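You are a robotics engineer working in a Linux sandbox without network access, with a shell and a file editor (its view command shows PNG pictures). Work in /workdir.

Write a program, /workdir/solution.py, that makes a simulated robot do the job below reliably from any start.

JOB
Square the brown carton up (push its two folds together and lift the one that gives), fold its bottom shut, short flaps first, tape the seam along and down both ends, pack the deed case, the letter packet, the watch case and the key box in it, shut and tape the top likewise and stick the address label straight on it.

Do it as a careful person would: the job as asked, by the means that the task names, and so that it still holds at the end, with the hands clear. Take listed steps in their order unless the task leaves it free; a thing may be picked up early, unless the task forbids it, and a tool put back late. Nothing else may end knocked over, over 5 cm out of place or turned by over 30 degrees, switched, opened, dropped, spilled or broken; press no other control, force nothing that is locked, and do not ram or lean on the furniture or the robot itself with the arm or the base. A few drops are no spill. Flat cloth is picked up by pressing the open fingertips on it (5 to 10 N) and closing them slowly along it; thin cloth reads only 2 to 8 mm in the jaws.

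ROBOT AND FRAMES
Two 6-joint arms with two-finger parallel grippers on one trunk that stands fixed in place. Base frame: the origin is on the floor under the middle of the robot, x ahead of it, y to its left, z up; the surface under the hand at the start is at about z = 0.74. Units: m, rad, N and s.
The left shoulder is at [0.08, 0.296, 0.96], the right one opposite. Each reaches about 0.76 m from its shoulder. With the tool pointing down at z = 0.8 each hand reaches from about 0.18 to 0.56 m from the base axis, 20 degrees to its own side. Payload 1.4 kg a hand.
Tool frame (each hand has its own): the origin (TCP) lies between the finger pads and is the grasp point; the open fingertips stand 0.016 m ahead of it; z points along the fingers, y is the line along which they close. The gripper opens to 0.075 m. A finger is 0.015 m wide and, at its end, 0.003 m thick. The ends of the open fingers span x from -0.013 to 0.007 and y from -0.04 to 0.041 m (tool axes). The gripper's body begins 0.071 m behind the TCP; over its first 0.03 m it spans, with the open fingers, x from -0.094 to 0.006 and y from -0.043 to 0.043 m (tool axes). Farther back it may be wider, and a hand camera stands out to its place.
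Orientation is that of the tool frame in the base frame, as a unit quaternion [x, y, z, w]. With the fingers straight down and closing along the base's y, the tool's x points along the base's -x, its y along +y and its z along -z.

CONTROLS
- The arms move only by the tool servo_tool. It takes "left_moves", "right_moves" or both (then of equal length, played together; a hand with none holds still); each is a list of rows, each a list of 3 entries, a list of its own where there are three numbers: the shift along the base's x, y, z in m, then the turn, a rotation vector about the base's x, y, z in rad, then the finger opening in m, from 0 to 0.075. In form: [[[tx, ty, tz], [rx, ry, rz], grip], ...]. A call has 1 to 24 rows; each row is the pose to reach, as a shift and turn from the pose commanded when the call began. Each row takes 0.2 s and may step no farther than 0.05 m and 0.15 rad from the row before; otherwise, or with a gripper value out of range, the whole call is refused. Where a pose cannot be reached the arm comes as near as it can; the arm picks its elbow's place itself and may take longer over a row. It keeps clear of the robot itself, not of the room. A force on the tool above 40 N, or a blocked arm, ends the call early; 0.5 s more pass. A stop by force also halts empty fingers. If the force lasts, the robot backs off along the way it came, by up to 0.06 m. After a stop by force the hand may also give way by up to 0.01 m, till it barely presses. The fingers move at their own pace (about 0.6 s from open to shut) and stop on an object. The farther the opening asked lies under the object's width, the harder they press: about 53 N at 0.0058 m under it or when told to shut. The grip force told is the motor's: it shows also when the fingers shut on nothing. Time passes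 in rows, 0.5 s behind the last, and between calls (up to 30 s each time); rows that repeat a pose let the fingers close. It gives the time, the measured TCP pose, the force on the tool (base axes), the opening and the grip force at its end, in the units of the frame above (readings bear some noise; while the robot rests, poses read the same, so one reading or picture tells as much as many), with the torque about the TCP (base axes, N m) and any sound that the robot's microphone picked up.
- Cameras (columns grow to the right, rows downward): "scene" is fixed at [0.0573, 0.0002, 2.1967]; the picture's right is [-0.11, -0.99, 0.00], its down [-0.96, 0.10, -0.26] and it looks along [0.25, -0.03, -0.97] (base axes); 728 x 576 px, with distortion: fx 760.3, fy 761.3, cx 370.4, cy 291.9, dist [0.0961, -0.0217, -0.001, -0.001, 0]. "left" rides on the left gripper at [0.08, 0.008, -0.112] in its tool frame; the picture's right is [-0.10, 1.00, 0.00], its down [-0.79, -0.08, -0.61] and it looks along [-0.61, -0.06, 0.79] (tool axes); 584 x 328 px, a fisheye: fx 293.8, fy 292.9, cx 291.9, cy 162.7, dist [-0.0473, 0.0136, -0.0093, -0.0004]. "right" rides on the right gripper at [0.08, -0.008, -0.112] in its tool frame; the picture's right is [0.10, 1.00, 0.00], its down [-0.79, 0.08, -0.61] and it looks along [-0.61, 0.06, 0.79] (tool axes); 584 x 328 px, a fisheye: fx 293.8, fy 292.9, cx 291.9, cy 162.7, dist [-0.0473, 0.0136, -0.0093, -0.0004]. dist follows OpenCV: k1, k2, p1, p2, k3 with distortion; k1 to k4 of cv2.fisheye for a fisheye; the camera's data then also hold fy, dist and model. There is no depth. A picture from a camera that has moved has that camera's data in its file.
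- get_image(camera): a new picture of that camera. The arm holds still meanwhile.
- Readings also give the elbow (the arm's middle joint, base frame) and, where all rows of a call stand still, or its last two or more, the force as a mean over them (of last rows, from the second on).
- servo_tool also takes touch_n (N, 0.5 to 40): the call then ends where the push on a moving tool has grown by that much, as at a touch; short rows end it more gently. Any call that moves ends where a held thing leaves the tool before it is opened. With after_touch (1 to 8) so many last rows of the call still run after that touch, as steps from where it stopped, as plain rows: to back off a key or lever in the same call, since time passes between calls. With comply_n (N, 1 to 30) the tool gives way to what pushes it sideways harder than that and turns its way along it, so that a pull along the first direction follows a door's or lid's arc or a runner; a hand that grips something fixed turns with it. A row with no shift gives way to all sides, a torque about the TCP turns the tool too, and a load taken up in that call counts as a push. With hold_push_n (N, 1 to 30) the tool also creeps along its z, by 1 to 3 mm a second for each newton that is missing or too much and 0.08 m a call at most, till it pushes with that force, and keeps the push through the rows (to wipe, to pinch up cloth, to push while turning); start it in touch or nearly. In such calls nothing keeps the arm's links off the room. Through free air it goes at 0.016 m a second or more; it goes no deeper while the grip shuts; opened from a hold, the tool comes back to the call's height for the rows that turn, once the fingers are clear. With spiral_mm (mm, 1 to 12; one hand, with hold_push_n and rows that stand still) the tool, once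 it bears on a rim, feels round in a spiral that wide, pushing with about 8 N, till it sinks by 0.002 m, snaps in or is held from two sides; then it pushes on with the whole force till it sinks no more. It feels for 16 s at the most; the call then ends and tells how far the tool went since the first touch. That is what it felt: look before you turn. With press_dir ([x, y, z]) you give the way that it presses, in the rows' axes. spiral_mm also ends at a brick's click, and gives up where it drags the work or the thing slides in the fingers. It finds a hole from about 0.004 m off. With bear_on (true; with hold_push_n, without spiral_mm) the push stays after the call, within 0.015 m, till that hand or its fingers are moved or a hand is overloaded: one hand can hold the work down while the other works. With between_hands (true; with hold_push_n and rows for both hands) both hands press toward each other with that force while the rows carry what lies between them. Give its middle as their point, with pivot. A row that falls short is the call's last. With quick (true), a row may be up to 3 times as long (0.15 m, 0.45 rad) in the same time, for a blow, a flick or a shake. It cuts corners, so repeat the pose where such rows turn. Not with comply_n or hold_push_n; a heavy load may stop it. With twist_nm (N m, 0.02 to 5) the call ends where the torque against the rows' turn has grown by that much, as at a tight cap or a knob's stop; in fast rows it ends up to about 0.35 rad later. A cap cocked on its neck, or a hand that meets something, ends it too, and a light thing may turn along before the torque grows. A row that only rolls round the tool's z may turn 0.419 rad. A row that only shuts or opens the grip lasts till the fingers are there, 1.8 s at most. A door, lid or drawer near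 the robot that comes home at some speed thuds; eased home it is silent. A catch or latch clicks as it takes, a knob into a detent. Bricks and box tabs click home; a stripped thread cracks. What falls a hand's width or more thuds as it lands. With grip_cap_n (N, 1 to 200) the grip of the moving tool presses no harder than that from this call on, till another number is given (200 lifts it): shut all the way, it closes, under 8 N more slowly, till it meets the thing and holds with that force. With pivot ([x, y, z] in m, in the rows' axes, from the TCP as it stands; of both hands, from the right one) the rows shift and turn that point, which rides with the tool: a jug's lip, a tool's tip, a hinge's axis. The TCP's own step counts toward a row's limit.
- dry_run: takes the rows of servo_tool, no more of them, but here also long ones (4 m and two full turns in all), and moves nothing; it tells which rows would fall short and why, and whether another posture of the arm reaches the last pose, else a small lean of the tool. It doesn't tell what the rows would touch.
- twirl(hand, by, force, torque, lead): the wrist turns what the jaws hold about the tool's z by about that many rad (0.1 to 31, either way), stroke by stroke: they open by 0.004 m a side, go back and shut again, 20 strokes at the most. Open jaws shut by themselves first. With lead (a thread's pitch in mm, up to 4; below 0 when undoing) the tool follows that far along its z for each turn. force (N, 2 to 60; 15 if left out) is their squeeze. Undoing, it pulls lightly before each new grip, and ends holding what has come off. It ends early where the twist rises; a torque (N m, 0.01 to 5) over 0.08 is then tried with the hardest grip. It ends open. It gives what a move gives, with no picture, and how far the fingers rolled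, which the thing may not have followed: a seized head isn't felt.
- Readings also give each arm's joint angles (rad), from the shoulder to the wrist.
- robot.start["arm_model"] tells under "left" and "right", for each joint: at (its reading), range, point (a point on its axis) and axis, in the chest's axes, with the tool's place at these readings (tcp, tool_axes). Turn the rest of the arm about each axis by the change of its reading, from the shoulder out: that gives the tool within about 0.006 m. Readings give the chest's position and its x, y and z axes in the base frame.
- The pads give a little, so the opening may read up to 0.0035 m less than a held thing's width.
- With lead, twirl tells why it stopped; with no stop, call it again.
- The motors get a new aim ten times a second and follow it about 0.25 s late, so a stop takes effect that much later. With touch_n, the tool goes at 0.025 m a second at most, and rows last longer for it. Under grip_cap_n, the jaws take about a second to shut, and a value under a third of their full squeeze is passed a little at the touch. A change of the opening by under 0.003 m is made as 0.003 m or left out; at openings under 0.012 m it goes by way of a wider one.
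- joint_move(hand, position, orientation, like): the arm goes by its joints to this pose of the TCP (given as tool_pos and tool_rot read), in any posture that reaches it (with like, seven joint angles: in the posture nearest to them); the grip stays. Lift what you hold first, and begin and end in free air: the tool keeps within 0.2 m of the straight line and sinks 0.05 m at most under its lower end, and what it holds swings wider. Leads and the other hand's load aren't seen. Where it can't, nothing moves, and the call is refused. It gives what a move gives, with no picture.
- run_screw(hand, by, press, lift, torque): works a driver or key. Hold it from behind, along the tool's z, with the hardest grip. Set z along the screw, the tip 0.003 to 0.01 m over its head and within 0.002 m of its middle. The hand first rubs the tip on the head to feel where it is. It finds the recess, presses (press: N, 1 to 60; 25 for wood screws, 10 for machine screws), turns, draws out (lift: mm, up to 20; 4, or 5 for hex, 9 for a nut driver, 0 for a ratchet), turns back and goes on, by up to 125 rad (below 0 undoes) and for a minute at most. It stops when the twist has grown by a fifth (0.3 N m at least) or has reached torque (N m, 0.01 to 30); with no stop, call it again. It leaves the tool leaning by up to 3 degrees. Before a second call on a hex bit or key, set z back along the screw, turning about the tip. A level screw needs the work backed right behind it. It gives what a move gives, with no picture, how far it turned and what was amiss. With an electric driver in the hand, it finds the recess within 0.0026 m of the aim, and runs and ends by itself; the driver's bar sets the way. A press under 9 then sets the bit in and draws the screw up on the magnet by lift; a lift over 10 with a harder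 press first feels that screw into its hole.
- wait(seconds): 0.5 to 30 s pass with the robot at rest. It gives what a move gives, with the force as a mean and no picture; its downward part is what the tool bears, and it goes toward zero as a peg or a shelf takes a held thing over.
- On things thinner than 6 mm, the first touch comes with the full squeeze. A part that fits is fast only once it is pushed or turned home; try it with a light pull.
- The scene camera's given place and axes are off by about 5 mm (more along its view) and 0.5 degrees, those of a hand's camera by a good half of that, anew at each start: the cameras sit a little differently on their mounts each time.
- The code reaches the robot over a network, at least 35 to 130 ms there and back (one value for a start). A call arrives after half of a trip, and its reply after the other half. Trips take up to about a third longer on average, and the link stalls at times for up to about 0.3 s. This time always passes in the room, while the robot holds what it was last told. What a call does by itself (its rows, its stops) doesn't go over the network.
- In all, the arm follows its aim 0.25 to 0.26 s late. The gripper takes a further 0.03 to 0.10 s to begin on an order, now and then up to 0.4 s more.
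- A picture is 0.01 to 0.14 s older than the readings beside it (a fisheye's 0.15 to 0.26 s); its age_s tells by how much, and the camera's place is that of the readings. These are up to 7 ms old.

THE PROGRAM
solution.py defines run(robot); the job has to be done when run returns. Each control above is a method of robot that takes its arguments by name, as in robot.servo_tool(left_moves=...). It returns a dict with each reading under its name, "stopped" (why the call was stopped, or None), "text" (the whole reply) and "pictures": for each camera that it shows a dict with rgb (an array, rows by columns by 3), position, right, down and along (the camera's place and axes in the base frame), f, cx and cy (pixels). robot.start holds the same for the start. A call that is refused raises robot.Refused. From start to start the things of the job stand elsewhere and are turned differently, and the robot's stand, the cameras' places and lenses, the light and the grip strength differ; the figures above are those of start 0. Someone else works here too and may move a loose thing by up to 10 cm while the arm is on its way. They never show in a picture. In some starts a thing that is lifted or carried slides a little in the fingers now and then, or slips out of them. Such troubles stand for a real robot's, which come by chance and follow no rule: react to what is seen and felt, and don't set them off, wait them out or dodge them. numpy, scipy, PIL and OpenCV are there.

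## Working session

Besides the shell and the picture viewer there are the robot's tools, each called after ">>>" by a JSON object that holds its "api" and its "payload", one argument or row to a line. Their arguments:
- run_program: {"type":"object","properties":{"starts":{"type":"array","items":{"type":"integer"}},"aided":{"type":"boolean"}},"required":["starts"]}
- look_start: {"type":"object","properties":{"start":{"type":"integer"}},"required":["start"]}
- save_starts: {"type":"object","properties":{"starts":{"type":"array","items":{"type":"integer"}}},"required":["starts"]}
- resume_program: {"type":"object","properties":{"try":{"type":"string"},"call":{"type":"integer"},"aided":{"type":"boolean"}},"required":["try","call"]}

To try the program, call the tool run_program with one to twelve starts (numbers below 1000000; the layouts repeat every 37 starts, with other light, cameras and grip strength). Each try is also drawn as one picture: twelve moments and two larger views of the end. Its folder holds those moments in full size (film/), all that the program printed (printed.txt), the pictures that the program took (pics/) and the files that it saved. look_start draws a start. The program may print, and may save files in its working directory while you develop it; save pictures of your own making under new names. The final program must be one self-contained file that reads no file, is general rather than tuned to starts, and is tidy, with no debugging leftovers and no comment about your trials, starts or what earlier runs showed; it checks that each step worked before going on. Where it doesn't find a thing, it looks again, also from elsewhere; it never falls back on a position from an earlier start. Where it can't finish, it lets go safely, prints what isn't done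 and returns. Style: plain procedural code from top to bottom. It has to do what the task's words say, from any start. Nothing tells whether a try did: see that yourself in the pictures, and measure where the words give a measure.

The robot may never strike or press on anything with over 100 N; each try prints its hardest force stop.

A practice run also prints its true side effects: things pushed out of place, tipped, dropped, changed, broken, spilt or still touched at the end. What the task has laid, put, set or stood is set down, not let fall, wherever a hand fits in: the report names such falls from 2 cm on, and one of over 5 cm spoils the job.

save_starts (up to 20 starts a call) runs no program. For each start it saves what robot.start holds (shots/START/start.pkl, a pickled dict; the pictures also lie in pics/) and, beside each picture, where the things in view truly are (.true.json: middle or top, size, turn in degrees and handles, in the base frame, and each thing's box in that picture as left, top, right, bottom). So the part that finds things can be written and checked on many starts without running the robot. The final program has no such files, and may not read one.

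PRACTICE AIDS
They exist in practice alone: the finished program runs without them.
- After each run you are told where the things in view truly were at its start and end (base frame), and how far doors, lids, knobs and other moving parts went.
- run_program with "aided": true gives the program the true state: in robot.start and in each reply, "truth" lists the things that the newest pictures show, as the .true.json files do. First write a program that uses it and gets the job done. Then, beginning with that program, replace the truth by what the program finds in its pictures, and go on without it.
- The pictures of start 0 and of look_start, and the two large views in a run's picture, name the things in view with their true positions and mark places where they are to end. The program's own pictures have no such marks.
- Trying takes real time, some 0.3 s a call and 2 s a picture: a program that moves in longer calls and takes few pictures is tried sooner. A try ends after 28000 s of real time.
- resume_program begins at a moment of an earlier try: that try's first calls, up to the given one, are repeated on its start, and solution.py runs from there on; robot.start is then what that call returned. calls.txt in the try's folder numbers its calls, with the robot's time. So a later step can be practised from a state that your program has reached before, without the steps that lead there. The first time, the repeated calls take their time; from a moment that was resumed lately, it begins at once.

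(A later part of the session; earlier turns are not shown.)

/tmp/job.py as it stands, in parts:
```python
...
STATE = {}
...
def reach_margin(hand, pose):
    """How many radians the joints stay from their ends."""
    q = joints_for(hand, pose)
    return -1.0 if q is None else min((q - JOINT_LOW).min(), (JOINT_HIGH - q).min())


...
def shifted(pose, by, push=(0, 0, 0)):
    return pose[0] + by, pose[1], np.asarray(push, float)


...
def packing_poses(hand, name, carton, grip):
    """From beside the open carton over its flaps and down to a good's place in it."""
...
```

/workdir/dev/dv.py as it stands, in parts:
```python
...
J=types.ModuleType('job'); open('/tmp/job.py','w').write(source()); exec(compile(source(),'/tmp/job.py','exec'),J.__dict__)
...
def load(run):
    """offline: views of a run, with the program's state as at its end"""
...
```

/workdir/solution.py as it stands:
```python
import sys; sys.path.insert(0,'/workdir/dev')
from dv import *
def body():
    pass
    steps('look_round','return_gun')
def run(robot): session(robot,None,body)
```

```bash
cd /workdir && sed -n 60,420p dev/src/d_things.py
```

```text
def flat_outline(view):
    patches = blobs(view, grown(mask_of(view, "card"), -1), TABLE + 0.01, join=4)
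    if not patches or patches[0][0] < 0.01:
        return None, np.zeros((0, 3))
    return patches[0][1], outline(view, grown(patches[0][2], 1), level=0.2)


def find_lying_carton(view):
    """Notes the carton that is not yet squared, and tells by what angle its end walls have risen."""
    points, rays = flat_outline(view)
    if len(rays) < 80:
        raise Trouble("the carton is not to be found")
    (x, y, turn), _, _ = rectangle_round(points)
    starts = [[*(yawed(t) @ [0, 0.08, 0] + [x, y, 0])[:2], t] for t in (wrap(turn + np.pi / 2, np.pi), 0.0)]
    fits = {angle: fit_on_table([(view, rays)], [lying(angle)], starts) for angle in (0.035, 0.2, 0.35, 0.5, 0.65)}
    angle = max(fits, key=lambda angle: fits[angle][1] + 0.1 * (angle < 0.1))
    if fits[angle][1] < 0.45:
        raise Trouble("the carton is not to be made out")
    note("carton", fits[angle][0], lying(angle))
    return angle


def tube(height, angle=np.pi / 2):
    """The corners of the upright carton whose end walls stand at an angle to its long walls."""
    return standing([0.166, 0.246, height]) @ [[np.sin(angle), -np.cos(angle), 0], Y, Z]


def near(view, rays, point, radius):
    """Which rays pass within a radius of a point."""
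    place, axes = camera_pose(view)
    way = (point - place) @ axes
    return (np.linalg.norm(np.cross(rays, way), axis=-1) < radius) & (rays @ way > 0)


def find_carton(body, cameras=("scene",), views=(), angles=()):
    """Fits the squared carton to new pictures and notes it. With angles, body is a function of the
    walls' angle, and the one that fits is returned."""
    spot, shape = THINGS["carton"]["spot"], body if angles else lambda angle: body
    middle = placed(shape(np.pi / 2).mean(0), spot)
    outlines, starts = [], [spot]
    for view in [*views, *map(look, cameras)]:
        card = grown(grown(mask_of(view, "card"), -2), 2) & near(view, view["rays"], middle, 0.29)
        rays = outline(view, card, level=0.2)
        if len(rays) > 30:
            outlines.append((view, rays))
            if view["camera"] == "scene":
                starts.append(spot + (np.median(on_level(view, view["rays"][card], middle[2]), axis=0) - middle))
    if not outlines:
        return None
    poses = [camera_pose(view) for view, _ in outlines]
    fits = [fit_outlines(outlines, lambda n: [(pose, placed(shape(n[3]), n)) for pose in poses], [*start, angle],
                         [0.02, 0.02, 0.2, 0.2]) for start in starts for angle in angles or [np.pi / 2]]
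    shares = [(abs(np.concatenate(fit[1])) < 2).mean() for fit in fits]
    numbers, _, doubt = fits[np.round(shares, 1).argmax()]
    STATE["fit"] = max(shares), doubt, [len(rays) for _, rays in outlines]
    if max(shares) < 0.5 or (doubt[:3] > [0.003, 0.003, 0.03]).any():
        return None
    note("carton", numbers[:3], shape(numbers[3]))
    return numbers[3]


def locate_carton(body, angles=(), free=HANDS):
    """Finds the squared carton; if need be with the free hands out of the way, or through their cameras."""
    found = find_carton(body, angles=angles)
    if found is None:
        park(free)
        found = find_carton(body, angles=angles)
    if found is None:
        middle = placed(0.08 * Z, THINGS["carton"]["spot"])
        views = [look_from(hand, [(x, 0.3 * SIDE[hand], 1.1) for x in (0.3, 0.25, 0.35)], middle) for hand in free]
        found = find_carton(body, views=[view for view in views if view], angles=angles)
    if found is None:
        raise Trouble("the carton is not to be seen as it should stand")
    return found


def expect_carton():
    """Makes sure that the carton has not been moved while the hands came to it."""
    before = THINGS["carton"]
    find_carton(before["body"])
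    if apart(spot_of("carton"), before["spot"]) > 0.018:
        raise Trouble("the carton has been moved")
    THINGS["carton"] = before


def top_of(height):
    """The middle and the axes of the upright carton at a height."""
    spot = THINGS["carton"]["spot"]
    return placed(height * Z, spot), yawed(wrap(spot[2], np.pi))


def good_outline(view, name):
    """The outline of one of the goods in a view, with guesses at its spot, since an end may be out of sight."""
    size, colour = GOODS[name]
    own = mask_of(view, colour)
    for _, points, patch in blobs(view, own & grown(grown(own, -1), 3), TABLE + size[2], join=3 if view["camera"] == "scene" else 6):
        spot, length, width = rectangle_round(points)
        if 0.55 * size[0] < length < size[0] + 0.07 and 0.6 * size[2] < width < size[1] + 0.06:
            if colour == "pink":
                patch = ~grown(mask_of(view, "table"), 2) & near(view, view["rays"], points.mean(0), 0.065)
            unseen = (size[0] - length) / 2 * yawed(spot[2]) @ X
            guesses = [spot + turn * Z for turn in (0, 0.8, 1.57, -0.8)] + [spot + unseen, spot - unseen]
            return (view, outline(view, grown(patch, 1), level=0.1 if colour == "pink" else 0.14)), guesses
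    return None


def find_good(name, views):
    """Notes one of the goods that lies flat or, after a fall, on its side or end."""
    found = [seen for seen in (good_outline(view, name) for view in views) if seen and len(seen[0][1]) > 30]
    if not found:
        return False
    starts, fits = found[0][1], []
    for order in ([0, 1, 2], [0, 2, 1], [1, 2, 0]):
        body = standing(np.array(GOODS[name][0])[order])
        spot, share = fit_on_table([seen for seen, _ in found], [body] * len(found), starts, (0.02, 0.02, 0.6))
        fits.append((share - 0.2 * (np.ptp(body[:, 2]) != size_of(name)[2]), spot, body))
    share, spot, body = max(fits, key=lambda fit: fit[0])
    STATE["fit"] = share
    if share < (0.42 if name == "letter packet" else 0.6):
        return False
    note(name, spot, body)
    STATE["size", name] = np.ptp(body, axis=0)
    return True


def size_of(name):
    """Length, width and height of one of the goods as it was last seen to rest."""
    return STATE.get(("size", name), GOODS[name][0])


def as_it_lies(points, lie=None):
    """Points of the gun when it rests in a given way, or else as it was last seen to."""
    roll, rise, height = LIES[lie or STATE["gun's lie"]]
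    return (points - [-0.05, -0.017, 0.029]) @ (rot(-rise * Y) @ rot(roll * X)).T + [-0.05, -0.017, height]


def note_gun(spot):
    note("gun", spot, *map(as_it_lies, (ROLL, HANDLE, standing([0.07, 0.05, 0.058]) + [0.12, -0.037, 0])))


def gun_outlines(view):
    """The outlines of the tape gun's roll and handle in a view, with the middles of its hub and its handle, and
    whether most of the hub is hidden, as it is unless the gun lies flat."""
    red, tape = grown(mask_of(view, "red"), -1), mask_of(view, "tape")
    hubs = [(area, points.mean(0)) for area, points, disc in blobs(view, red, TABLE + 0.055, join=1)
            if tape[grown(disc, 7) & ~grown(disc, 4)].mean() > 0.25]
    for area, hub in hubs + [(0, points.mean(0)) for _, points, _ in blobs(view, grown(tape, -1), TABLE + 0.08)]:
        for _, grip, patch in blobs(view, red & near(view, view["rays"], hub, 0.21), TABLE + 0.045, join=1, overhang=0.2):
            if 0.08 < np.linalg.norm(hub - grip.mean(0)) < 0.17:
                roll = grown(tape, -1) & near(view, view["rays"], hub - 0.022 * Z, 0.07)
                redness, blueness, light = cv2.split(view["colour"])
                behind = (redness < 0.45) & (blueness > -0.25) & (light > -0.7)
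                return [(view, outline(view, grown(roll, 1), behind, 0.38, -blueness)),
                        (view, outline(view, grown(patch, 1), behind, 0.58, redness))], hub, grip.mean(0), area < 0.0016
    return None


def find_gun(views):
    found = [seen for seen in map(gun_outlines, views) if seen and min(len(rays) for _, rays in seen[0]) > 15]
    if not found:
        return False
    outlines, (_, hub, grip, hidden), fits = [one for seen in found for one in seen[0]], found[0], []
    view = outlines[0][0]
    bare = view["rays"][mask_of(view, "table") & near(view, view["rays"], hub, 0.12)]
    for lie in LIES if hidden else {"flat", STATE["gun's lie"]}:
        bodies = [as_it_lies(body, lie) for body in (ROLL, HANDLE)]
        starts = []
        for aside in (0, -0.02, 0.02)[:1 + 2 * hidden]:
            middle = bodies[0].mean(0) + aside * Y
            turn = np.arctan2(*(hub - grip)[1::-1]) - np.arctan2(*(middle - bodies[1].mean(0))[1::-1])
            starts.append(np.r_[(hub - yawed(turn) @ middle)[:2], turn])
        spot, share = fit_on_table(outlines, bodies * len(found), starts, (0.02, 0.02, 0.2))
        covered = np.mean([near(view, bare, point, 0.002).any() for point in placed(0.85 * bodies[0] + 0.15 * bodies[0].mean(0), spot)])
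        fits.append((share - hidden * covered - 0.05 * (lie != STATE["gun's lie"]), lie, spot))
    share, lie, spot = max(fits)
    STATE["fit"] = share
    if share < (0.45 if hidden else 0.4):
        return False
    STATE["gun's lie"] = lie
    note_gun(spot)
    return True


def label_outline(view):
    pale = (view["colour"][..., 2] > 0.15) & (view["colour"][..., 0] > 0.1) & (abs(view["colour"][..., 1]) < 0.17)
    dark, thin = mask_of(view, "dark"), 7 if view["camera"] in HANDS else 1
    broad = grown(grown(grown(pale, 3), -3 - thin), thin + 1)
    for _, points, patch in blobs(view, pale & broad & grown(grown(pale, -1), 2), TABLE + FEEDER[2], join=2):
        spot, length, width = rectangle_round(points)
        whole = cv2.fillConvexPoly(np.zeros(patch.shape, np.uint8), cv2.convexHull(cv2.findNonZero(patch.astype(np.uint8))), 1) > 0
        if abs(length - 0.114) < 0.02 and abs(width - 0.076) < 0.015 and dark[grown(whole, 5) & ~grown(whole, 2)].mean() > 0.25:
            light = np.where(grown(whole, -1), 9, np.exp(view["colour"][..., 2]))
            level = (np.percentile(np.exp(view["colour"][patch, 2]), 75) + np.where(grown(dark, 3), np.median(light[dark]), 1)) / 2
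            return (view, outline(view, whole, ~whole, level, np.minimum(light, 2 * level))), spot
    return None


def find_label(views):
    body = standing([*LABEL, 0.0002]) + FEEDER * Z
    for seen, spot in filter(None, map(label_outline, views)):
        camera, spread = camera_pose(seen[0]), (0.02, 0.02, 0.2, 0.015 if seen[0]["camera"] in HANDS else 0.001)
        spot, (miss,), _ = fit_outlines([seen], lambda spot: [(camera, placed(body + spot[3] * Z, spot))], [*spot, 0], spread)
        STATE["fit"] = (abs(miss) < 1.5).mean()
        if (abs(miss) < 1.5).mean() > 0.6:
            note("feeder", spot[:3], standing(FEEDER) + 0.026 * X, body)
            return True
    return False


def find(name, views):
    return find_good(name, views) if name in GOODS else {"gun": find_gun, "feeder": find_label}[name](views)


def locate(name, free=HANDS):
    """Looks for a thing from above, then with the free hands out of the way, then through their cameras."""
    if STATE.pop("seen from close", None) == name:
        return
    if find(name, [look("scene")]):
        if not any(hidden_by(hand, ARM[hand]["aim"], placed(THINGS[name]["body"], spot_of(name))) for hand in free):
            return
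    park(free)
    if find(name, [look("scene")]):
        return
    places = [(x, y * SIDE[hand]) for hand in free for x, y in ((0.3, 0.5), (0.45, 0.55), (0.65, 0.4), (0.65, 0.15), (0.35, 0.25))]
    if name in THINGS:
        places = [placed(-0.05 * X * (name == "gun"), spot_of(name))[:2]] + sorted(places, key=lambda place: -place[1] * spot_of(name)[1])
    for x, y in places:
        hand, target = HANDS[int(y < 0)], np.array([x, y, TABLE])
        view = hand in free and look_from(hand, [(out, y, 1.07) for out in (0.8 * x, 0.4, 0.33)], target, raised=0.05)
        if view and find(name, [view]):
            return
    raise Trouble("the %s is not to be found" % name)


def expect(hand, name):
    """Has a close look at a thing, notes it anew and makes sure that it has not been moved.
    What cannot be made out from here has to be found from above at the same spot once more."""
    pause()
    before = spot_of(name)
    close = find(name, [look(hand)])
    if not close and not find(name, [look("scene")]) and apart(STATE.pop("missed at", 0), before) > 0.01:
        STATE["missed at"] = before
        raise Trouble("the %s is gone" % name)
    spot = THINGS[name]["spot"]
    spot[2] = before[2] + wrap(spot[2] - before[2], 2 * np.pi if name == "gun" else np.pi)
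    if apart(spot, before) > 0.025:
        STATE["seen from close"] = close and name
        raise Trouble("the %s has been moved" % name)


def find_table(view):
    ground = on_level(view, view["rays"][grown(mask_of(view, "table"), -3)], TABLE)
    STATE["table edges"] = np.percentile(ground[within_table(ground) > 0, :2], [0.2, 99.8], axis=0) + [[-0.008], [0.008]]


def find_poster(view):
    """Notes the board with the instructions, which leans back from its foot."""
    behind = on_level(view, view["rays"], TABLE)[..., 0] > 0.5
    for area, points, _ in blobs(view, grown(mask_of(view, "white"), -1) & behind, TABLE, join=1)[:1]:
        if area > 0.03:
            ys = np.linspace(*np.percentile(points[:, 1], [0.5, 99.5]), 40)
            xs = np.array([points[abs(points[:, 1] - y) < 0.006, 0].min(initial=2) for y in ys])
            slope, x = siegelslopes(xs, ys)
            y = np.percentile(ys[abs(xs - x - slope * ys) < 0.008], [0, 100]).mean()
            foot = np.array([x + slope * y, y, -np.arctan(slope)])
            axes = yawed(foot[2]) @ rot(0.6 * Y)
            board = placed(0 * Z, foot) + axes @ [0.025, 0, 0.15], axes, np.array([0.03, 0.23, 0.17])
            THINGS["poster"] = {"spot": foot, "boxes": [board]}


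def mount_by_fingers(views):
    """How far a hand's camera sits off its given place, by where the open fingertips show in all its views."""
    corners = np.array([[0.0048, -0.0387, 0.016], [0.0048, 0.0387, 0.016]])
    light = np.max([view["colour"][..., 2] for view in views], axis=0)
    tool, (place, axes) = views[0]["tool"], views[0]["given"]
    eye, rays = (place - tool[0]) @ tool[1], views[0]["rays"] @ (axes.T @ tool[1])
    points, seen = eye + rays * (TIP[2] - eye[2]) / np.maximum(rays[..., 2:], 0.01), []
    for corner in corners:
        window = (abs(points - corner) < 0.018).all(-1)
        finger = points[window & (light < np.percentile(light[window], 60) - 0.3)]
        if len(finger) < 20:
            raise Trouble("the fingers do not show")
        seen.append(finger[finger[:, 0] > finger[:, 0].max() - 0.0012].mean(0))
    return corners.mean(0) - eye - (np.mean(seen, axis=0) - eye) * np.ptp(corners[:, 1]) / (seen[1] - seen[0])[1]


def calibrate():
    """Learns the errors of the joints' readings and of the cameras' mounts from views of the flat carton."""
    set_opening(HANDS, OPEN)
    park()
    find_lying_carton(look("scene"))
    views = []
    for hand in HANDS:
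        s = SIDE[hand]
        for eye, twist in (((0.3, 0.3, 1.05), 0), ((0.45, 0.25, 1.0), 1.2), ((0.5, 0.08, 1.0), 1.5), ((0.36, 0.02, 1.0), 0),
                           ((0.24, 0.05, 0.98), -1.3), ((0.3, 0.2, 1.12), -1.3), ((0.22, 0.25, 0.98), 0)):
            middle = placed(np.array([0, -0.08, 0]), THINGS["carton"]["spot"])
            eye = np.array(eye) * [1, s, 1]
            views.append(look_from(hand, [eye, eye + 0.04 * Z, eye + [-0.04, 0.04 * s, 0.04]], middle, twist=twist * s))
        park([hand])
    views.append(look("scene"))
    outlines = [(view, flat_outline(view)[1]) for view in views if view]
    outlines = [(view, rays) for view, rays in outlines if len(rays) > 50]
    bodies = [FLAT] * len(outlines)
    parts = {"scene": slice(3, 9), "left": slice(9, 24), "right": slice(24, 39)}
    arm_spread = [0.014, 0.009, 0.009, 0.03, 0.028, 0.028] + [0.008, 0.004, 0.002] + [0.0007] * 3 + [0.004] * 3
    spread = [0.05, 0.05, 0.1] + [0.005] * 3 + [0.007] * 3 + arm_spread * 2
    start = np.r_[THINGS["carton"]["spot"], np.zeros(36)]
    for hand in HANDS:
        own = [view for view in views if view and view["camera"] == hand]
        if len(own) < 5:
            raise Trouble("there is no room to view the carton")
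        start[parts[hand]][9:12] = mount_by_fingers(own)

    def model(numbers):
        return [(camera_pose(view, numbers[parts[view["camera"]]]), placed(body, numbers))
                for (view, _), body in zip(outlines, bodies)]

    numbers = fit_outlines(outlines, model, start, spread)[0]
    sides = []
    for view, rays in outlines:
        place, axes = camera_pose(view, numbers[parts[view["camera"]]])
        ways = rays @ axes.T
        ground = place + ways * (TABLE + 0.006 - place[2]) / np.minimum(ways[:, 2:], -1e-3)
        x, y, _ = ((ground - placed(np.zeros(3), numbers)) @ yawed(numbers[2])).T
        sides += [((view, rays[side & (abs(x) > 0.06)]), body) for side, body in ((y > -0.03, FLAT_LEFT), (y < -0.13, FLAT_RIGHT))]
    outlines, bodies = zip(*[side for side in sides if len(side[0][1]) > 5])
    numbers, misses, _ = fit_outlines(outlines, model, start, spread)
    good = [view["camera"] for (view, _), miss in zip(outlines, misses) if np.median(abs(miss)) < 2]
    if min(good.count(hand) for hand in HANDS) < 8:
        raise Trouble("the views of the carton do not agree")
    STATE["scene mount"] = numbers[parts["scene"]]
    for hand in HANDS:
        ARM[hand].update(zip(("offset", "shift", "mount"), np.split(numbers[parts[hand]], [6, 9])))
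        ARM[hand]["aim"] = true_pose(hand)
    note("carton", numbers[:3], FLAT)


def survey():
    park()
    view = look("scene")
    find_table(view)
    find_poster(view)
    find_lying_carton(view)
    for name in [name for name in (*GOODS, "gun", "feeder") if not find(name, [view])]:
        locate(name)
```

```bash
cd /workdir && cat > /tmp/t2.py <<'E'
import glob,re,numpy as np
n=0
for f in sorted(glob.glob('runs/1[3-5]*/log.txt')):
    s=open(f).read()
    if '# pack' not in s: continue
    s=s.split('# pack')[1].split('# tape2')[0]
    P=[(int(m[1]),[float(x) for x in m[2].split()],m[3]) for m in re.finditer(r'carton t(\d+) 90 \[([^\]]*)\].*true(.*)',s)]
    n+=1
    for a,b in zip(P,P[1:]):
        d=np.array(b[1])-a[1]
        if np.hypot(*d[:2])>.004 or re.search(r'[lrfb]t -?\d+',b[2]): print(f[5:17],a[0],b[0],d.round(3),re.findall(r'[lrfb]t -?\d+',b[2]))
print(n)
import sys; sys.path.insert(0,'/workdir/dev')
from dv import *
V,LG=load('159_start167')
print(J.ONE_END_SHUT,J.BOTH_ENDS_SHUT,J.STATE['work spot'])
for h in J.HANDS:
  for x in (.36,.40,.44,.47):
    c=np.array([x,0,0]); g=(0,.2,.021 if h=='left' else -.007,0,0)
    p=J.packing_poses(h,'deed case',c,g)
    print(h,x,[[round(J.reach_margin(h,J.shifted(q,dz*Z)),2) for q in p[1:3]] for dz in (0,.02,.035,.05)])
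E
python3 /tmp/t2.py; cat dev/src/j_run.py
```

```text
130_start91/ 600 620 [ 0.001  0.004 -0.009] []
130_start91/ 620 633 [-0.001  0.004  0.013] []
134_start111 512 528 [ 0.     0.    -0.001] ['ft 1']
134_start111 528 542 [0.    0.    0.004] ['ft 1']
134_start111 542 562 [ 0. -0.  0.] ['ft 1']
134_start111 562 575 [0.    0.001 0.   ] ['ft 1']
134_start111 575 602 [ 0.    -0.001 -0.003] ['ft 1']
134_start111 602 614 [0.    0.001 0.003] ['ft 1']
134_start111 614 633 [ 0.    -0.001 -0.003] ['ft 1']
134_start111 633 646 [0.    0.001 0.003] ['ft 1']
134_start111 646 650 [ 0.    -0.002 -0.005] ['ft 1']
134_start113 504 529 [ 0.     0.    -0.002] ['lt -1']
134_start113 529 543 [0.    0.    0.001] ['lt -1']
134_start113 563 576 [ 0.    -0.001  0.   ] ['lt -1']
134_start113 595 608 [ 0.    -0.001  0.001] ['lt -1']
134_start113 644 658 [ 0.001 -0.001  0.   ] ['lt -1']
134_start113 658 663 [ 0.     0.    -0.002] ['lt -1']
135_start112 520 536 [0. 0. 0.] ['ft 1']
135_start112 536 549 [ 0.     0.001 -0.004] ['ft 1']
135_start112 549 568 [ 0.    -0.001  0.004] ['ft 1']
135_start112 568 581 [-0.001  0.    -0.002] ['ft 1']
135_start112 581 606 [0.    0.    0.001] ['ft 1']
135_start115 540 562 [-0.002  0.    -0.007] ['ft 1']
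135_start115 562 576 [ 0.    -0.014 -0.006] ['lt -1', 'ft 1']
135_start115 576 603 [0.    0.001 0.017] ['ft 1']
135_start115 603 617 [ 0.     0.    -0.015] ['lt -1', 'ft 1']
135_start115 617 647 [0.001 0.    0.017] ['ft 1']
135_start115 647 660 [-0.001  0.    -0.018] ['lt -1', 'ft 1']
135_start115 660 679 [-0.001  0.001  0.008] ['ft 1']
135_start115 679 694 [ 0.003 -0.001 -0.003] ['lt -1', 'ft 1']
135_start115 694 699 [0.    0.002 0.001] ['lt -1', 'ft 1']
135_start116 496 517 [0.    0.    0.001] ['ft 1']
135_start116 517 530 [0.    0.    0.001] ['ft 1']
135_start116 530 555 [ 0.001  0.    -0.001] ['ft 1']
135_start116 555 568 [-0.001  0.002 -0.001] ['ft 1']
135_start116 614 632 [0. 0. 0.] ['ft 1']
135_start117 499 518 [ 0.     0.    -0.002] ['ft 1']
135_start117 518 531 [ 0.001 -0.002 -0.006] ['ft 1']
135_start117 531 551 [-0.001  0.002  0.005] ['ft 1']
135_start117 551 564 [ 0.001 -0.002 -0.013] ['ft 1']
135_start117 564 591 [-0.001  0.     0.016] ['ft 1']
135_start117 591 604 [ 0.001  0.    -0.016] ['ft 1']
135_start117 604 628 [-0.001  0.002  0.012] ['ft 1']
135_start117 628 642 [ 0.004 -0.002 -0.005] ['ft 1', 'bt -1']
135_start117 642 646 [-0.001 -0.003 -0.003] ['ft 1', 'bt -1']
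136_start115 561 580 [ 0.    -0.001 -0.001] ['ft 1']
136_start115 580 594 [ 0.     0.    -0.004] ['ft 1']
136_start115 594 620 [0.    0.001 0.   ] ['ft 1']
136_start115 620 633 [ 0.    -0.001  0.002] ['ft 1']
136_start115 633 662 [-0.001  0.001 -0.002] ['ft 1']
136_start115 662 676 [ 0.001 -0.001  0.002] ['ft 1']
136_start115 676 696 [0.    0.001 0.   ] ['ft 1']
136_start115 696 711 [ 0.001  0.    -0.002] ['ft 1']
136_start115 711 715 [0.    0.002 0.003] ['ft 1']
137_start118 564 582 [0.    0.    0.002] ['ft 1']
137_start118 582 595 [ 0.     0.001 -0.005] ['ft 1']
137_start118 595 618 [ 0.    -0.001  0.006] ['ft 1']
137_start118 618 631 [ 0.     0.    -0.008] ['ft 1']
137_start118 631 659 [0.    0.    0.006] ['ft 1']
137_start118 659 672 [ 0.     0.    -0.007] ['ft 1']
137_start118 672 695 [0.    0.    0.008] ['ft 1']
137_start118 695 708 [ 0.     0.    -0.008] ['ft 1']
137_start118 708 713 [ 0.    -0.003 -0.001] ['ft 1']
139_start127 494 510 [-0.001  0.002 -0.008] ['lt -1', 'ft 1']
139_start127 510 524 [ 0.001 -0.002  0.011] ['lt -1', 'ft 1']
139_start127 524 545 [ 0.     0.    -0.004] ['ft 1']
139_start127 545 558 [-0.001  0.    -0.009] ['lt -1', 'ft 1']
139_start127 558 575 [0.001 0.    0.009] ['ft 1']
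139_start127 614 628 [-0.001 -0.    -0.007] ['lt -1']
139_start127 628 632 [ 0.    -0.001 -0.006] ['lt -1']
139_start130 536 557 [ 0.     0.    -0.001] ['bt 1']
139_start130 557 570 [-0.001  0.001  0.   ] ['bt 1']
139_start130 602 624 [0. 0. 0.] ['bt 1']
139_start130 624 638 [-0.005  0.    -0.007] ['bt 1']
139_start130 638 663 [0.    0.    0.001] ['bt 1']
139_start130 663 676 [-0.004 -0.001 -0.006] []
144_start131 477 498 [0.    0.    0.001] ['ft 1']
144_start131 558 574 [0. 0. 0.] ['ft 1']
144_start131 574 587 [ 0.     0.    -0.003] ['ft 1']
144_start131 587 604 [0.    0.    0.003] ['ft 1']
144_start131 638 653 [0. 0. 0.] ['ft 1']
144_start131 653 666 [ 0.     0.    -0.004] ['ft 1']
144_start131 666 671 [ 0.    -0.001  0.005] ['ft 1']
144_start132 499 516 [0. 0. 0.] ['ft 1']
144_start132 516 528 [ 0.    -0.001  0.003] ['ft 1']
144_start132 528 541 [ 0.     0.    -0.005] ['ft 1']
144_start132 541 554 [ 0.     0.    -0.002] ['ft 1']
144_start132 554 566 [0.    0.001 0.003] ['ft 1']
144_start132 566 578 [0.    0.    0.001] ['ft 1']
144_start136 535 548 [0. 0. 0.] ['rt -1']
144_start136 548 572 [ 0.     0.    -0.001] ['rt -1']
144_start136 572 606 [0.    0.    0.002] ['rt -1']
144_start136 606 620 [ 0.     0.    -0.002] ['rt -1']
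144_start136 620 632 [ 0.     0.    -0.004] ['rt -1']
144_start136 632 641 [ 0.     0.001 -0.001] ['rt -1']
144_start136 641 645 [0.    0.    0.007] ['rt -1']
144_start136 645 650 [ 0.     0.    -0.007] ['rt -1']
144_start136 650 654 [0.001 0.    0.02 ] ['rt -1']
144_start136 654 659 [0.    0.    0.005] ['rt -1']
144_start136 659 663 [ 0.     0.    -0.001] ['rt -1']
148_start139 553 565 [-0.005  0.    -0.005] []
148_start143 508 524 [-0.003 -0.001  0.008] ['ft 1']
148_start143 524 537 [ 0.     0.002 -0.003] ['ft 1']
148_start143 537 559 [ 0.003  0.    -0.005] ['ft 1']
148_start143 559 572 [-0.004  0.    -0.01 ] ['ft 1']
148_start143 572 600 [0.    0.    0.008] ['ft 1']
148_start144 603 620 [ 0.    -0.002  0.002] ['ft 1']
148_start144 620 634 [0.    0.001 0.   ] ['ft 1']
148_start144 634 654 [ 0.    -0.002 -0.007] ['ft 1']
148_start144 654 667 [ 0.     0.002 -0.006] ['ft 1']
148_start144 667 683 [ 0.    -0.001  0.019] ['ft 1']
148_start144 683 696 [ 0.     0.001 -0.019] ['ft 1']
148_start144 696 722 [0.    0.    0.022] ['ft 1']
148_start144 722 735 [ 0.001  0.    -0.022] ['ft 1']
148_start144 735 740 [ 0.    -0.003  0.016] ['ft 1']
150_start175 576 592 [0.    0.    0.002] ['lt -1']
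150_start175 592 606 [ 0.     0.    -0.011] ['lt -1']
150_start175 690 702 [ 0.     0.    -0.004] ['lt -1']
150_start175 725 738 [ 0.    0.   -0.01] ['lt -1']
150_start175 738 743 [ 0.    -0.002 -0.002] ['lt -1']
150_start178 510 527 [0.    0.    0.001] ['lt -1']
150_start178 527 540 [-0.001  0.    -0.002] ['lt -1']
150_start178 565 578 [-0.001  0.    -0.009] ['lt -1']
150_start178 578 602 [-0.001  0.     0.009] ['lt -1']
150_start178 602 614 [ 0.001  0.    -0.009] ['lt -1']
150_start178 630 643 [ 0.001  0.    -0.008] ['lt -1']
150_start178 643 647 [-0.001 -0.001  0.007] ['lt -1']
150_start207 664 669 [ 0.001 -0.005  0.007] []
153_start152 545 566 [0.001 0.    0.009] ['ft 1']
153_start152 566 580 [ 0.001  0.    -0.006] ['ft 1']
153_start152 580 605 [0. 0. 0.] ['ft 1']
153_start152 605 620 [0.    0.    0.001] ['ft 1']
153_start152 620 649 [-0.001  0.     0.002] ['ft 1']
153_start152 667 684 [0.002 0.    0.015] ['ft 1']
153_start152 684 698 [ 0.     0.    -0.006] ['ft 1']
153_start152 698 702 [0.    0.    0.007] ['ft 1']
153_start153 554 567 [-0.004  0.     0.015] []
153_start155 574 590 [0. 0. 0.] ['ft 1']
153_start155 590 603 [-0.001  0.    -0.004] ['ft 1']
153_start155 603 625 [0.001 0.    0.002] ['ft 1']
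153_start155 625 638 [-0.001  0.001 -0.01 ] ['ft 1']
153_start155 638 655 [ 0.001 -0.001  0.008] ['ft 1']
153_start155 655 668 [-0.001  0.001 -0.007] ['ft 1']
153_start155 668 690 [ 0.001 -0.001  0.009] ['ft 1']
153_start155 690 703 [ 0.002  0.    -0.008] ['ft 1']
153_start155 703 708 [ 0.    -0.004 -0.009] ['ft 1']
158_start163 620 636 [0. 0. 0.] ['ft 1']
158_start163 636 649 [0. 0. 0.] ['ft 1']
158_start163 649 669 [ 0.     0.    -0.001] ['ft 1']
158_start163 669 682 [ 0.     0.    -0.002] ['ft 1']
158_start163 682 708 [0.    0.    0.002] ['ft 1']
158_start163 708 720 [ 0.     0.    -0.002] ['ft 1']
158_start163 720 738 [0.    0.    0.002] ['ft 1']
158_start163 738 751 [ 0.     0.    -0.002] ['ft 1']
158_start163 751 756 [ 0.    -0.001  0.002] ['ft 1']
158_start165 637 650 [-0.002 -0.001 -0.004] ['rt 1']
158_start165 650 673 [0.    0.    0.001] ['rt 1']
158_start165 673 685 [-0.001  0.    -0.006] ['rt 1']
158_start165 703 722 [0. 0. 0.] ['rt 1']
158_start165 722 735 [0.    0.    0.001] ['rt 1']
158_start165 735 740 [ 0.    -0.001 -0.007] ['rt 1']
159_start158 632 670 [-0.005  0.003  0.005] []
159_start158 755 760 [ 0.    -0.005 -0.004] []
159_start162 609 625 [-0.001 -0.001  0.002] ['ft 1']
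159_start162 625 638 [ 0.     0.    -0.001] ['ft 1']
159_start162 638 661 [ 0.     0.    -0.001] ['ft 1']
159_start162 661 674 [ 0.001  0.001 -0.004] ['ft 1']
159_start162 674 692 [-0.001  0.     0.004] ['ft 1']
159_start162 735 750 [ 0.001 -0.001  0.   ] ['ft 1']
159_start162 750 763 [-0.001  0.001  0.001] ['ft 1']
159_start162 763 768 [0.    0.    0.002] ['ft 1']
159_start167 646 664 [ 0.003 -0.18  -0.061] []
159_start167 664 670 [ 0.001 -0.002 -0.001] ['rt 28']
159_start167 670 681 [ 0.003  0.008 -0.027] ['rt 28']
159_start167 681 683 [ 0.001 -0.002 -0.005] ['rt 28']
159_start167 683 694 [ 0.003  0.006 -0.024] ['rt 28']
159_start167 694 696 [ 0.    -0.001 -0.005] ['rt 28']
159_start167 696 706 [ 0.004  0.007 -0.02 ] ['rt 28']
159_start167 706 708 [ 0.    -0.001 -0.005] ['rt 28']
159_start168 514 532 [0. 0. 0.] ['ft 1']
159_start168 572 588 [ 0.    -0.001 -0.008] ['ft 1']
159_start168 588 602 [-0.001  0.    -0.003] ['ft 1']
159_start168 602 619 [0.001 0.001 0.011] ['ft 1']
159_start168 659 676 [0. 0. 0.] ['ft 1']
159_start168 676 689 [ 0.     0.    -0.004] ['ft 1']
159_start168 689 693 [ 0.    -0.001  0.002] ['ft 1']
159_start171 550 569 [ 0.     0.    -0.001] ['lt -1', 'ft 1']
159_start171 569 582 [ 0.    -0.001 -0.002] ['lt -1', 'ft 1']
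159_start171 582 606 [0.    0.001 0.   ] ['lt -1', 'ft 1']
159_start171 606 620 [ 0.    -0.001 -0.001] ['lt -1', 'ft 1']
159_start171 620 645 [0.    0.    0.001] ['lt -1', 'ft 1']
159_start171 682 699 [0. 0. 0.] ['lt -1']
159_start171 699 713 [ 0.    -0.    -0.001] ['lt -1']
159_start171 713 717 [0.   0.   0.01] ['lt -1']
159_start172 537 556 [0.    0.    0.002] ['ft 1']
159_start172 556 571 [0.    0.    0.006] ['ft 1']
159_start172 571 593 [ 0.     0.    -0.003] ['ft 1']
159_start172 593 607 [ 0.     0.    -0.004] ['ft 1']
159_start172 607 626 [ 0.     0.    -0.001] ['ft 1']
159_start172 626 638 [0.    0.    0.003] ['ft 1']
159_start172 638 657 [0.    0.    0.002] ['ft 1']
159_start172 657 670 [ 0.001  0.    -0.002] ['ft 1']
159_start172 670 675 [-0.001  0.001 -0.002] ['ft 1']
57
0.1836 0.1052 [0.405 0.    0.   ]
left 0.36 [[np.float64(0.55), np.float64(0.47)], [np.float64(0.47), np.float64(0.39)], [np.float64(0.41), np.float64(0.32)], [np.float64(0.35), np.float64(0.25)]]
left 0.4 [[np.float64(0.56), np.float64(0.42)], [np.float64(0.48), np.float64(0.33)], [np.float64(0.42), np.float64(0.25)], [np.float64(0.36), np.float64(0.17)]]
left 0.44 [[np.float64(0.55), np.float64(0.33)], [np.float64(0.47), np.float64(0.22)], [np.float64(0.41), np.float64(0.11)], [np.float64(0.35), -1.0]]
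left 0.47 [[np.float64(0.53), np.float64(0.21)], [np.float64(0.45), -1.0], [np.float64(0.39), -1.0], [np.float64(0.32), -1.0]]
right 0.36 [[np.float64(0.55), np.float64(0.49)], [np.float64(0.47), np.float64(0.41)], [np.float64(0.41), np.float64(0.34)], [np.float64(0.35), np.float64(0.27)]]
right 0.4 [[np.float64(0.56), np.float64(0.45)], [np.float64(0.48), np.float64(0.36)], [np.float64(0.42), np.float64(0.29)], [np.float64(0.36), np.float64(0.21)]]
right 0.44 [[np.float64(0.55), np.float64(0.37)], [np.float64(0.47), np.float64(0.27)], [np.float64(0.41), np.float64(0.18)], [np.float64(0.35), np.float64(0.06)]]
right 0.47 [[np.float64(0.53), np.float64(0.27)], [np.float64(0.45), np.float64(0.12)], [np.float64(0.39), -1.0], [np.float64(0.32), -1.0]]


# ---------------------------------------------------------------- the job

def area(spot, x, y):
    """A low box on the table, between two x and two y about a spot."""
    return box_round(np.array([x, y, (0, 0.06)]).T, spot)


def plan_work():
    """Chooses where the carton is opened and where it is to stand, and the room that is kept free for that."""
    start, edge = spot_of("carton"), STATE["table edges"][0, 0]
    STATE["turning x"] = min([0.455] + [0.25 + box_gap(np.array([[0.4, 0, TABLE]]), 0, thing["boxes"][0])
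                                        for name, thing in THINGS.items() if name == "poster"])
    for y in np.arange(np.clip(start[1], 0, 0.08), -0.11, -0.01):
        flat = np.array([np.clip(start[0], 0.42, STATE["turning x"] - 0.005), y, 0])
        balls = arm_balls("left", folds_held(flat, 0, np.pi / 2)["left"], 0), (placed(FLAT, flat), 0.02)
        if min(box_gap(*some, box) for some in balls for box in THINGS["feeder"]["boxes"]) > 0.025:
            break
    for x, y in ((0.405, 0), (0.395, -0.015), (0.385, -0.03)):
        work = np.array([np.clip(edge + 0.09, x, 0.43 + y), y, 0])
        if min(box_gap(placed(tube(0.1), work), 0, box) for box in THINGS["feeder"]["boxes"]) > 0.04:
            break
    kept = [box_round(FLAT, spot) for spot in np.linspace(start, flat, 4)[1:]]
    kept += [area(flat, (-0.12, 0.1), (-0.39, 0.17)), area(work, (-0.14, 0.19), (-0.2, 0.2))]
    STATE.update({"opening spot": flat, "work spot": work, "kept free": kept})


def gun_stand(movable):
    """Where the gun is best laid, turned so that it can be taken in the grip for taping, if some goods can be moved."""
    _, grip = carrying_choice(spot_of("gun"))
    loose = ["gun", "carton", *movable]

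    def score(spot):
        free = min(within_table(placed(ROLL.mean(0), spot)) - 0.025, within_table(placed(ROLLER, spot)) + 0.01,
                   clearance("gun", spot, STATE["kept free"] + boxes_but("gun", *movable)) + 0.01)
        if free < 0:
            return free - 1
        free = min(0.022, free, gun_room(spot, grip, loose), gun_room(spot, gun_grip(*TAPING_GRIP), loose))
        inside = min(0.15, within_table(placed(ROLL.mean(0), spot)))
        return free + 0.15 * inside - 0.012 * any(in_guns_way(name, spot) for name in movable)

    spots = itertools.product(np.arange(0.25, 0.56, 0.025), np.arange(-0.36, -0.7, -0.025), np.arange(0.4, 1.9, 0.15))
    return max(np.array(list(spots)), key=score)


def gun_areas(spot):
    """The room that the lying gun and the hand on it need."""
    return [area(spot, (-0.02, 0.155), (-0.065, 0.065)), area(spot, (-0.155, 0), (-0.06, 0.03))]


def in_guns_way(name, spot):
    return clearance(name, spot_of(name), gun_areas(spot)) < 0.012


def make_room():
    """Moves the gun, and those goods that are in the way or would be behind the carton, to the sides."""
    plan_work()
    stand = STATE["gun's stand"] = gun_stand(GOODS)
    waiting = [name for name in GOODS if clearance(name, spot_of(name), STATE["kept free"] + gun_areas(stand)) < 0.012
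               or behind_carton(spot_of(name))]
    for name in waiting * 2:
        if name in waiting and persist(put_aside, name):
            waiting.remove(name)
    if any(in_guns_way(name, stand) for name in waiting):
        STATE["gun's stand"] = gun_stand([])
    persist(move_gun, STATE["gun's stand"], tries=6)
    for name in waiting:
        persist(put_aside, name, -0.005)


def return_gun():
    """Puts the gun back where it lay at first; the carton is slid aside if it stands in the way."""
    home, start, body = STATE["gun's home"], spot_of("carton"), tube(BOTH_ENDS_SHUT)
    centres, radii = balls_of("gun", home)

    def score(spot):
        feeder = min(box_gap(placed(body * [1, t, 0.3], spot), 0, box) for t in (0.5, 1) for box in THINGS["feeder"]["boxes"])
        return min(0.03, box_gap(centres, radii, box_round(body, spot)) - 0.025, feeder) - 0.02 * apart(spot, start)

    spots = [start] + [np.array([x, y, start[2]]) for x in (STATE["work spot"][0], max(0.36, STATE["table edges"][0, 0] + 0.09))
                       for y in np.arange(start[1], 0.24, 0.02)]
    persist(turn_to, max(spots, key=score), BOTH_ENDS_SHUT)
    persist(move_gun, home, tries=6)


def look_round():
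    persist(survey)
    persist(calibrate, tries=3)
    persist(survey)


def give_up():
    """Sets down what the hands hold and takes them out of the way, as far as that can be done."""
    for step in (lambda: withdraw(HANDS), lay_goods_down, lay_gun_down, park):
        try:
            step()
        except (Trouble, STATE["robot"].Refused) as trouble:
            print("While letting go: %s." % trouble)


def run(robot):
    begin(robot)
    steps = [("find the things", look_round),
             ("make room", make_room),
             ("square the carton up", lambda: persist(square_up, tries=6)),
             ("fold the bottom shut", lambda: shut(ONE_END_SHUT)),
             ("tape the bottom", lambda: tape_seam(ONE_END_SHUT)),
             ("turn the carton over", turn_over),
             ("pack the goods", pack),
             ("fold the top shut", shut_top),
             ("tape the top", lambda: tape_seam(BOTH_ENDS_SHUT)),
             ("stick the label on", stick_label),
             ("put the tape gun back", return_gun)]
    for done, (_, step) in enumerate(steps):
        try:
            step()
        except (Trouble, robot.Refused) as trouble:
            give_up()
            print("Stopped because %s. Not done: %s." % (trouble, ", ".join(name for name, _ in steps[done:])))
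            return
    print("The carton is packed, taped and labelled.")
```

```bash
cd /workdir && grep -n "^def " dev/src/e_carton.py dev/src/g_tape.py dev/src/i_label.py | cut -d: -f1,2,3 | cut -c9-90; python3 - <<'E'
import re
s=''.join(open('/workdir/dev/src/'+f).read() for f in ('e_carton.py','g_tape.py','i_label.py'))
for n in ('turn_to','turn_over','clamp','take_by_ends','hold_ends'):
    m=re.search(r'^def %s\(.*?(?=^def |^# ---|\Z)'%n,s,re.S|re.M)
    if m: print(m[0])
E
```

```text
e_carton.py:13:def folds_held(spot, force, angle=0.035, lean=0.7, gap=0.0, above=0
e_carton.py:23:def raise_walls()
e_carton.py:42:def rearing(start, end, up, depth=0.035)
e_carton.py:52:def stand_up()
e_carton.py:69:def open_tube(angle)
e_carton.py:73:def dragging(hand, start, end, point, tilt, roll=0.0)
e_carton.py:87:def drag(ways, opening=0.03)
e_carton.py:93:def slide_flat(goal)
e_carton.py:106:def fingertip_way(hand, frames, half, force, stance)
e_carton.py:120:def carry_carton(ways, end, body)
e_carton.py:131:def tipping(start, end, heights, toward)
e_carton.py:143:def turning(start, end, height)
e_carton.py:151:def turn_to(goal, height)
e_carton.py:165:def tape_on_end(x, z)
e_carton.py:173:def quarters_tipped(expected)
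e_carton.py:183:def tip_upright(spot)
e_carton.py:197:def turn_over()
g_tape.py:13:def gun_grip(flipped, slant, along)
g_tape.py:23:def on_gun(place, axes, grip, push=(0, 0, 0))
g_tape.py:27:def at_gun(spot, grip, above=0.0)
g_tape.py:31:def carry_gun(grip)
g_tape.py:41:def gun_poses(spot, grip)
g_tape.py:47:def take_gun(grip)
g_tape.py:63:def leave_gun(spot, away)
g_tape.py:74:def put_gun(spot)
g_tape.py:82:def grip_as_seen()
g_tape.py:105:def rolling(rim, grip, along, above, lean, push)
g_tape.py:111:def roll(top, places, sideways=False)
g_tape.py:122:def start_strip(top)
g_tape.py:137:def lay_strip(top)
g_tape.py:156:def gun_room(spot, grip, ignore=("gun",))
g_tape.py:160:def lay_gun_down()
g_tape.py:166:def carrying_choice(*spots)
g_tape.py:171:def swing_gun()
g_tape.py:191:def righting(spot, flipped, slant)
g_tape.py:198:def landing_spots()
g_tape.py:206:def wrist_work(grip, pose)
g_tape.py:211:def right_gun()
g_tape.py:228:def lean_gun()
g_tape.py:246:def gun_off(spot)
g_tape.py:251:def move_gun(end, free=HANDS)
g_tape.py:274:def hold_seam(height)
g_tape.py:284:def strip_lies(height)
g_tape.py:291:def tape_once(height)
g_tape.py:317:def tape_seam(height)
i_label.py:11:def on_label(spot, height, grip, back=0.0, dip=0.0)
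i_label.py:19:def label_spot(carton)
i_label.py:25:def label_poses(grip, carton)
i_label.py:34:def pressing(along, force=0.0, above=0.0)
i_label.py:41:def label_choice()
i_label.py:53:def label_in_hand()
i_label.py:59:def pinch_label(grip)
i_label.py:72:def take_label(grip)
i_label.py:87:def stick_label()
def turn_to(goal, height):
    """Slides and turns the shut carton to a spot, stroke by stroke."""
    locate_carton(tube(height))
    for _ in range(7):
        start = spot_of("carton")
        rest = goal[2] - start[2]
        if abs(rest) < 0.1 and np.linalg.norm(goal[:2] - start[:2]) < 0.02:
            return
        stroke = 1.05 - wrap(np.sign(rest) * start[2] + 0.25, np.pi / 2)
        end = goal if abs(rest) < stroke else np.array([STATE["turning x"], goal[1], start[2] + np.sign(rest) * stroke])
        carry_carton(turning(start, end, height - 0.025), end, tube(height))
    raise Trouble("the carton did not turn")



def turn_over():
    work, x = STATE["work spot"], np.clip(STATE["table edges"][0, 0] + 0.14, 0.405, STATE["turning x"] + 0.02)
    roomy = np.array([x, work[1] - 1.5 * max(0, 0.405 - work[0]), 0])
    persist(turn_to, roomy + round(spot_of("carton")[2] / np.pi) * np.pi * Z, ONE_END_SHUT)
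    STATE["quarters"] = 0
    persist(tip_upright, roomy, tries=5)
```

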